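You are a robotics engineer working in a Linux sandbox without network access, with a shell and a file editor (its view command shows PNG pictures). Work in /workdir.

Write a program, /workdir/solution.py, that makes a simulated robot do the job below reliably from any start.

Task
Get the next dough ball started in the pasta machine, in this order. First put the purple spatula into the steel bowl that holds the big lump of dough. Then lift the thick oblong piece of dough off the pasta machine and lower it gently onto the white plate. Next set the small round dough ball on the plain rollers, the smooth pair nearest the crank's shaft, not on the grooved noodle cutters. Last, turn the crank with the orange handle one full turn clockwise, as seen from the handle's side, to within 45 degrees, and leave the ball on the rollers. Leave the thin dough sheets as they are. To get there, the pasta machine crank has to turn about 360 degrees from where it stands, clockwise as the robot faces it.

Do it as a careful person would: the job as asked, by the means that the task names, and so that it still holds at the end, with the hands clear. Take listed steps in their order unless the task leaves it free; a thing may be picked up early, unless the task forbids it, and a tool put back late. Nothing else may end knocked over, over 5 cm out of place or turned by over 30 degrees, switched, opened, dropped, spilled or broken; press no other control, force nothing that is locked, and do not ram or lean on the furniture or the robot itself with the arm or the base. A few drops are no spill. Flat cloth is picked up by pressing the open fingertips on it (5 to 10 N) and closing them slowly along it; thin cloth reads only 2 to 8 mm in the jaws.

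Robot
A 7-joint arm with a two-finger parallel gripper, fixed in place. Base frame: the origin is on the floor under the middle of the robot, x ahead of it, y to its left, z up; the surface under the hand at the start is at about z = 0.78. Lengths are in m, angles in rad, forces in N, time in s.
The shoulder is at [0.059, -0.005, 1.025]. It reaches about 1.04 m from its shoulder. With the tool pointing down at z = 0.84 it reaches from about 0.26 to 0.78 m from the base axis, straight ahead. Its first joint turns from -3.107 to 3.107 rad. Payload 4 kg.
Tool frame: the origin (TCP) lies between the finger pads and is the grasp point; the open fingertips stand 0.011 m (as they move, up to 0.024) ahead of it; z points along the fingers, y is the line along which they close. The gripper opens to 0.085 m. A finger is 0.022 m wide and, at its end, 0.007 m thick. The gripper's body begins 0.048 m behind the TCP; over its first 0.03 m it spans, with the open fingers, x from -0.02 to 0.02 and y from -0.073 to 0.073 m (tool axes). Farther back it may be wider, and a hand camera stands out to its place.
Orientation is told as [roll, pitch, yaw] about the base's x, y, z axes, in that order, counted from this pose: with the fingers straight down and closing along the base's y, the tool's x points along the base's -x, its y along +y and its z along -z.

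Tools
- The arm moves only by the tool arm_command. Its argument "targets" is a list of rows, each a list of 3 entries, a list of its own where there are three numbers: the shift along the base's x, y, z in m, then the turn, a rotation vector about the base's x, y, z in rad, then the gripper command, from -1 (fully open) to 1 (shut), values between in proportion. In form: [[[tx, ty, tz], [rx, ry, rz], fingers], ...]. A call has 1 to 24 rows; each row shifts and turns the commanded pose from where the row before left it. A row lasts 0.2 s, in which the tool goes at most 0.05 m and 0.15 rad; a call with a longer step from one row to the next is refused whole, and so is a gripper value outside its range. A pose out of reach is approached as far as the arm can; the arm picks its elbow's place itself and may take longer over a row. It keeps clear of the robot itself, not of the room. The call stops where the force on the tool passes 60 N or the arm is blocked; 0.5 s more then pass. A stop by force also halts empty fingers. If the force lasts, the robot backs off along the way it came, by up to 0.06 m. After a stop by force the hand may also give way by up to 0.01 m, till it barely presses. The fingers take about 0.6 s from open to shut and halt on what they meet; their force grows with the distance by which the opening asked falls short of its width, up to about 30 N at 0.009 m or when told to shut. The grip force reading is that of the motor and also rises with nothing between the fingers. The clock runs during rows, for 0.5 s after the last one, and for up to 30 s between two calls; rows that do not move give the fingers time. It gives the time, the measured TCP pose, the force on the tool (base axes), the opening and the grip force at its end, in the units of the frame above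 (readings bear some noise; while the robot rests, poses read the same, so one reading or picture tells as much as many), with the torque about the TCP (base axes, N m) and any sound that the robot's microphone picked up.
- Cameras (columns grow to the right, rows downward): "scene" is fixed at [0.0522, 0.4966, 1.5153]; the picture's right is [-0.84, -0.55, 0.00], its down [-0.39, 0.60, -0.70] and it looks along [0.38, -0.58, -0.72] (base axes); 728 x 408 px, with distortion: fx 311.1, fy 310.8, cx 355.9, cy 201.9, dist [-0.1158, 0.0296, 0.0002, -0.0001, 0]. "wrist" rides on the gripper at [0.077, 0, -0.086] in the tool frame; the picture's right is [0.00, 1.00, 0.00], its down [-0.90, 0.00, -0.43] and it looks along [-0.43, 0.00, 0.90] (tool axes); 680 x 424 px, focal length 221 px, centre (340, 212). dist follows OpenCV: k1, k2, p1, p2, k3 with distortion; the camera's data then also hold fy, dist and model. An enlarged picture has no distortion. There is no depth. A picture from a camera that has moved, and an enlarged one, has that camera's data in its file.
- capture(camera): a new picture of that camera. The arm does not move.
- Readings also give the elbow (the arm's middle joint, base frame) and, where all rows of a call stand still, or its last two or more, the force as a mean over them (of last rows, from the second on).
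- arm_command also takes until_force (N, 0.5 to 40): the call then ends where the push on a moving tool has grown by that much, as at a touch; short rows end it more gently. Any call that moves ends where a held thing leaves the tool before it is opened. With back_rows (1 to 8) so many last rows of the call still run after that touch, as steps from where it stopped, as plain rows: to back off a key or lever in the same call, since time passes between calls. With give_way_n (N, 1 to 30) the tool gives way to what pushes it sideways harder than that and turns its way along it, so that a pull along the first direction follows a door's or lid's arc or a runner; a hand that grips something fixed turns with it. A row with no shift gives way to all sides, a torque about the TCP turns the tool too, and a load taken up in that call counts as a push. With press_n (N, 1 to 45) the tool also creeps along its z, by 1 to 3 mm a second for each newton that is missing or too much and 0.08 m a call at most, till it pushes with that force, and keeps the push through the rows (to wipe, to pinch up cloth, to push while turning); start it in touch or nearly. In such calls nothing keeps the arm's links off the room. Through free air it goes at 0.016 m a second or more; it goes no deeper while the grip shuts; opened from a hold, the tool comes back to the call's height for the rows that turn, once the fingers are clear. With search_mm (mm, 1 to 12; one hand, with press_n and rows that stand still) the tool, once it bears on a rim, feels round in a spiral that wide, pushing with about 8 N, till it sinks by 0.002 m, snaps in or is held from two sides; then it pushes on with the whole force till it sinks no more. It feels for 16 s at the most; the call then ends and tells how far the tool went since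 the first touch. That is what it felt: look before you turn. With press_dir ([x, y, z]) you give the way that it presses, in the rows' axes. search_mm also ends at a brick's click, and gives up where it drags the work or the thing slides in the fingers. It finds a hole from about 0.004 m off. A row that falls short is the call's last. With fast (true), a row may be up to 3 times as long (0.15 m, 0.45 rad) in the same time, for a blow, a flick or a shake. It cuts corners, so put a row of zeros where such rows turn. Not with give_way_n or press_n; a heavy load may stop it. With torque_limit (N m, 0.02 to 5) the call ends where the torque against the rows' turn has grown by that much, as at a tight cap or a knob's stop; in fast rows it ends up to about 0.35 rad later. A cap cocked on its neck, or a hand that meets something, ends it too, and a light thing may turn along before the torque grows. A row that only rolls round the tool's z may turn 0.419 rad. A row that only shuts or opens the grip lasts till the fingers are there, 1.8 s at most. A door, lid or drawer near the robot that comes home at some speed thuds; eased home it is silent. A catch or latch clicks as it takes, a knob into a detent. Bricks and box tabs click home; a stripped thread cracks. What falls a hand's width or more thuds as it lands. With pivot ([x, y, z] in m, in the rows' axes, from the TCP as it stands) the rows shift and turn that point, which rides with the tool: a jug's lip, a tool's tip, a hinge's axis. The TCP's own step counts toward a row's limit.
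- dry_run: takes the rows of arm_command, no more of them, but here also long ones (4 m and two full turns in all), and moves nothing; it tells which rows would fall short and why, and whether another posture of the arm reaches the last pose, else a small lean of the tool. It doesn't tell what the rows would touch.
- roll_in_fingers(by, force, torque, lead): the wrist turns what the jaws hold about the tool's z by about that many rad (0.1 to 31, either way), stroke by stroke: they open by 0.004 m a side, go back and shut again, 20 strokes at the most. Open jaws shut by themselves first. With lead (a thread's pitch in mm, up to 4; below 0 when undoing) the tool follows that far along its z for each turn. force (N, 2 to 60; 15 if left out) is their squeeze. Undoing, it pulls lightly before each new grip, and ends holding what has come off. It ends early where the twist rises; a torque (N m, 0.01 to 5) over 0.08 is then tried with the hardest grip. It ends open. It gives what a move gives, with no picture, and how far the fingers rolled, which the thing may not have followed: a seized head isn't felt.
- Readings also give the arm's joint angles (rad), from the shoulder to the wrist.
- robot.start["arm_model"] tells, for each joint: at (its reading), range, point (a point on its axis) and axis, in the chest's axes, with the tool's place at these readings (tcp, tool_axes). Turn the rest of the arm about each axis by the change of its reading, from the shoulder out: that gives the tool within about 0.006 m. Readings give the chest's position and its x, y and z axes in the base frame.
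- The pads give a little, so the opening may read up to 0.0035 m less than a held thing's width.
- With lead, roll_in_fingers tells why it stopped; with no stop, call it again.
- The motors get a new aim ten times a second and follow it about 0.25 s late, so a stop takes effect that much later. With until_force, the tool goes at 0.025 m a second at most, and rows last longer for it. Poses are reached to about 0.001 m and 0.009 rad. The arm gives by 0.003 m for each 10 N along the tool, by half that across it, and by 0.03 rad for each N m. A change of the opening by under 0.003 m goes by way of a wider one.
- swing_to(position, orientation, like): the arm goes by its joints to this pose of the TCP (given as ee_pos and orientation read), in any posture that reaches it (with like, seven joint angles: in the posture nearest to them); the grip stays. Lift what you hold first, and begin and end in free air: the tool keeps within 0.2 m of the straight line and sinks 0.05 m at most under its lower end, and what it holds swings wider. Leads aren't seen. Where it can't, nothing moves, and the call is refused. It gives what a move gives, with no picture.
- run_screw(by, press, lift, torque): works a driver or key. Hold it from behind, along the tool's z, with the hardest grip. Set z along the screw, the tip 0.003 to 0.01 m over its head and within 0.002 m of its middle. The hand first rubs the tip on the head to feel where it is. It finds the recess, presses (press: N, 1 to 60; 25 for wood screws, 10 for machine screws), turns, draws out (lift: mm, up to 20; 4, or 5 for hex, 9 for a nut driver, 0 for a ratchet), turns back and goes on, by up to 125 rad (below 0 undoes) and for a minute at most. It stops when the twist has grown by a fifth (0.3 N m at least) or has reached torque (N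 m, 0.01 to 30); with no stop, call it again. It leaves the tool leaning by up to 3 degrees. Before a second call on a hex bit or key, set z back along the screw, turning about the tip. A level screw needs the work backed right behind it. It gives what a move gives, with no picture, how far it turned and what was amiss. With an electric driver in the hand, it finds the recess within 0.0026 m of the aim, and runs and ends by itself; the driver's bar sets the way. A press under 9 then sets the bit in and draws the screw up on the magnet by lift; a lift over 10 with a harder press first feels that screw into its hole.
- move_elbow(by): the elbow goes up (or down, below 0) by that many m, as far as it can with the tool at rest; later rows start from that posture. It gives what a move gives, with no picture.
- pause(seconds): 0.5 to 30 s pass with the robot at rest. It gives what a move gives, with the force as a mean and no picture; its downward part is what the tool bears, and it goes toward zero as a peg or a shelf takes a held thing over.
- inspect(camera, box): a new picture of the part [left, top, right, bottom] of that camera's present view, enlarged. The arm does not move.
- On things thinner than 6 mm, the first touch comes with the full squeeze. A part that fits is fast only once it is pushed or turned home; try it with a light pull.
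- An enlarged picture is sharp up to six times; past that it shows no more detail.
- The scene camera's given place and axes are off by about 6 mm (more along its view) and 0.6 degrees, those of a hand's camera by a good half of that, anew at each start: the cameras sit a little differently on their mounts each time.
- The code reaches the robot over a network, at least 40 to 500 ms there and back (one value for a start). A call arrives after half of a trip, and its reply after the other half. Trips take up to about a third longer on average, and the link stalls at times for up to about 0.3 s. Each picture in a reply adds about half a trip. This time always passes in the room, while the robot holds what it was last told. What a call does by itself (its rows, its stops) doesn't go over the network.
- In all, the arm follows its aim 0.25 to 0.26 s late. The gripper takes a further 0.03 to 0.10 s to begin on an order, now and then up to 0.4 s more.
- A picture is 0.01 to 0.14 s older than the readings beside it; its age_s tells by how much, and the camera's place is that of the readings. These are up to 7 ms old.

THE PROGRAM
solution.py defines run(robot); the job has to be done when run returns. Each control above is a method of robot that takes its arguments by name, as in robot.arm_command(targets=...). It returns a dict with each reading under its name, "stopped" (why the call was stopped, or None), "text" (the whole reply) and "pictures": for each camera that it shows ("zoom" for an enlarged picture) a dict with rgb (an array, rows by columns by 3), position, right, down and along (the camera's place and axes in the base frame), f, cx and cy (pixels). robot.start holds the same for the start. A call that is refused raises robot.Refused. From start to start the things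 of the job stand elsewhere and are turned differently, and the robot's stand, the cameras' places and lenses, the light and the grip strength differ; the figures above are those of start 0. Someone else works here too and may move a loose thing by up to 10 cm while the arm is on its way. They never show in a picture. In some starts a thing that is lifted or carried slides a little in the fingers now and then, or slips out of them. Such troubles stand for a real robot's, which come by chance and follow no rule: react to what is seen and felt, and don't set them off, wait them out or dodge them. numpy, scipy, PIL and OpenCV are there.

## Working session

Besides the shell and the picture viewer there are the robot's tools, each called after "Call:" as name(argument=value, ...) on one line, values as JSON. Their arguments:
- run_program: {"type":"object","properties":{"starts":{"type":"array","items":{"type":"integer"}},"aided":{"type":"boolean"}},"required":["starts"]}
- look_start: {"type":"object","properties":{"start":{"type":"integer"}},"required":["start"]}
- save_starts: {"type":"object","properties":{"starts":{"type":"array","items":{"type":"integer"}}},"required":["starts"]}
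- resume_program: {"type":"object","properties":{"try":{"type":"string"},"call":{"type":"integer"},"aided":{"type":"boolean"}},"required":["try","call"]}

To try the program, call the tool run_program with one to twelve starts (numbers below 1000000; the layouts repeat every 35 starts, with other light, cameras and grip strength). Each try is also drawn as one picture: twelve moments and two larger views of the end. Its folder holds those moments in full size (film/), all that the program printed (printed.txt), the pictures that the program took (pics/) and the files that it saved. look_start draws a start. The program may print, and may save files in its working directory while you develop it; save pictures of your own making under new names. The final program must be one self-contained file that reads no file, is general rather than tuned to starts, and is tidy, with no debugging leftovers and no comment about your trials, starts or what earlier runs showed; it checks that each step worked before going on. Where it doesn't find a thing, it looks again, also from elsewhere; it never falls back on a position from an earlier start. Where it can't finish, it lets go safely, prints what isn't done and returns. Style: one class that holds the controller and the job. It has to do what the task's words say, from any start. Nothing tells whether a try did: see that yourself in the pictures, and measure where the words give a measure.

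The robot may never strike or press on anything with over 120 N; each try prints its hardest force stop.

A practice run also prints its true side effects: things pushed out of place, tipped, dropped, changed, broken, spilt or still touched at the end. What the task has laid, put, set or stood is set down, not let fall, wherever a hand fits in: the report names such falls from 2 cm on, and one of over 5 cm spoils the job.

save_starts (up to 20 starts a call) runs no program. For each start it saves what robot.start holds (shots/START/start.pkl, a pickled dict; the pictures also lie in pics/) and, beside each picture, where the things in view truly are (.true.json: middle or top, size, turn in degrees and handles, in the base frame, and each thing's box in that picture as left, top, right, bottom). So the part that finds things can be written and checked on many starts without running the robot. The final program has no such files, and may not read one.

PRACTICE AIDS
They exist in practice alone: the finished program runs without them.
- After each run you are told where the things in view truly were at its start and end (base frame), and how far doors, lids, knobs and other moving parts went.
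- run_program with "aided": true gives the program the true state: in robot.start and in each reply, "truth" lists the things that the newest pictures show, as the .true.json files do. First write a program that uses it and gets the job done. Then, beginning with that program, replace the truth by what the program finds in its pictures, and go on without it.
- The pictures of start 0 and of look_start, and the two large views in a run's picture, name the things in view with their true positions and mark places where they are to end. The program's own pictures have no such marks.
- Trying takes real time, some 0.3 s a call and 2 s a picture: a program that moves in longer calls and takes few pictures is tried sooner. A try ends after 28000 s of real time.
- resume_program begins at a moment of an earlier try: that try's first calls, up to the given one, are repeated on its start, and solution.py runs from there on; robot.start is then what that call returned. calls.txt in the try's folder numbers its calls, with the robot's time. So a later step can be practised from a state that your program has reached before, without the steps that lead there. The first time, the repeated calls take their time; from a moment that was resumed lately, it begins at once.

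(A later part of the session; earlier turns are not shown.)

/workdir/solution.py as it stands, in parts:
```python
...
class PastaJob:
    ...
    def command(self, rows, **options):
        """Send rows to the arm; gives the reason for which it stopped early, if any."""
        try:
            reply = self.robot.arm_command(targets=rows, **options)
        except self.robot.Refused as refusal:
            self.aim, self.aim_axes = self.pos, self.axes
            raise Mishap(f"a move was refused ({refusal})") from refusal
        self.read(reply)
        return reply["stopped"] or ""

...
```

View /tmp/m.png

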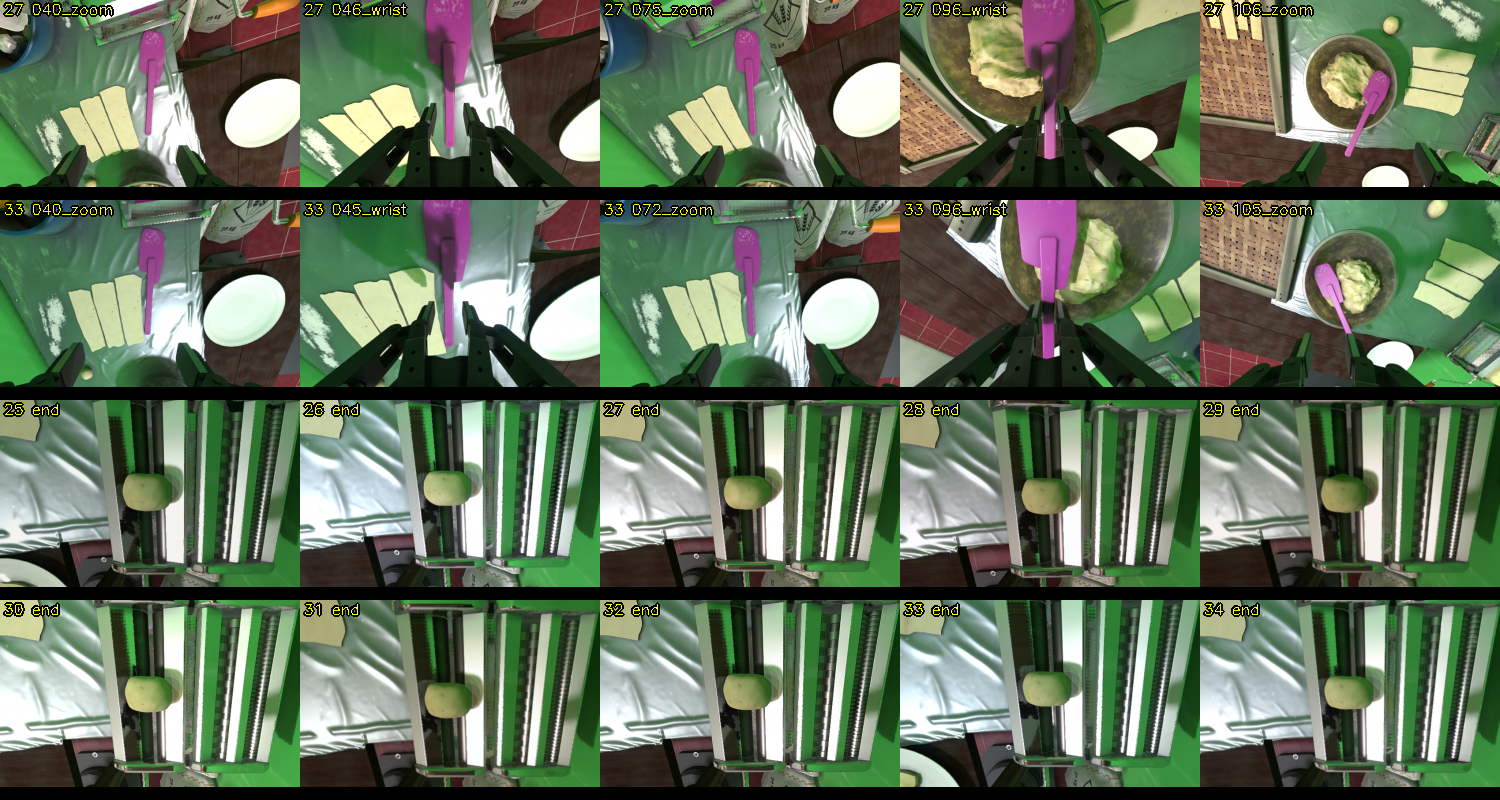

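```bash
cd /workdir && for r in "27 36 49" "27 70 87" "33 35 48" "33 68 88" "26 35 58"; do set -- $r; echo "start $1: $(sed -n $2,$3p runs/042_start$1/calls.txt | sed 's/arm_command/arm/; s/ s / /' | tr '\n' ';')"; done; md5sum solution.py
```

```text
start 27: 36 75.5 arm;37 75.9 capture;38 78.2 arm;39 79.3 arm;40 82.3 arm;41 83.3 arm;42 84.8 arm;43 86.0 arm;44 88.1 arm;45 89.8 arm;46 91.8 arm;47 93.5 arm;48 95.1 arm;49 100.1 arm;
start 27: 70 132.8 arm;71 133.8 arm;72 135.5 arm;73 136.8 arm;74 138.7 arm;75 140.6 arm;76 144.3 arm;77 146.7 arm;78 147.1 capture;79 149.7 arm;80 152.7 arm;81 154.4 arm;82 156.5 arm;83 157.9 arm;84 159.5 arm;85 161.6 arm;86 162.0 inspect;87 164.6 arm;
start 33: 35 64.3 arm;36 64.4 capture;37 66.3 arm;38 67.1 arm;39 69.9 arm;40 70.7 arm;41 71.9 arm;42 72.8 arm;43 74.4 arm;44 75.8 arm;45 77.4 arm;46 78.6 arm;47 80.0 arm;48 84.2 arm;
start 33: 68 108.3 arm;69 109.1 arm;70 112.0 arm;71 112.8 arm;72 114.4 arm;73 115.4 arm;74 117.0 arm;75 118.6 arm;76 123.6 arm;77 125.6 arm;78 125.7 capture;79 127.0 arm;80 129.6 arm;81 129.7 capture;82 131.1 arm;83 132.8 arm;84 133.9 arm;85 135.5 arm;86 135.6 inspect;87 136.8 arm;88 136.9 inspect;
start 26: 35 77.4 arm;36 77.8 capture;37 80.2 arm;38 81.4 arm;39 82.6 arm;40 85.8 arm;41 86.9 arm;42 88.4 arm;43 89.7 arm;44 92.3 arm;45 94.3 arm;46 98.4 arm;47 100.8 arm;48 101.2 capture;49 103.0 arm;50 106.5 arm;51 107.0 capture;52 108.8 arm;53 110.9 arm;54 112.3 arm;55 116.1 arm;56 116.5 inspect;57 118.2 arm;58 118.7 inspect;
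1f80efa3079d736851fa8c193233f717  solution.py
```

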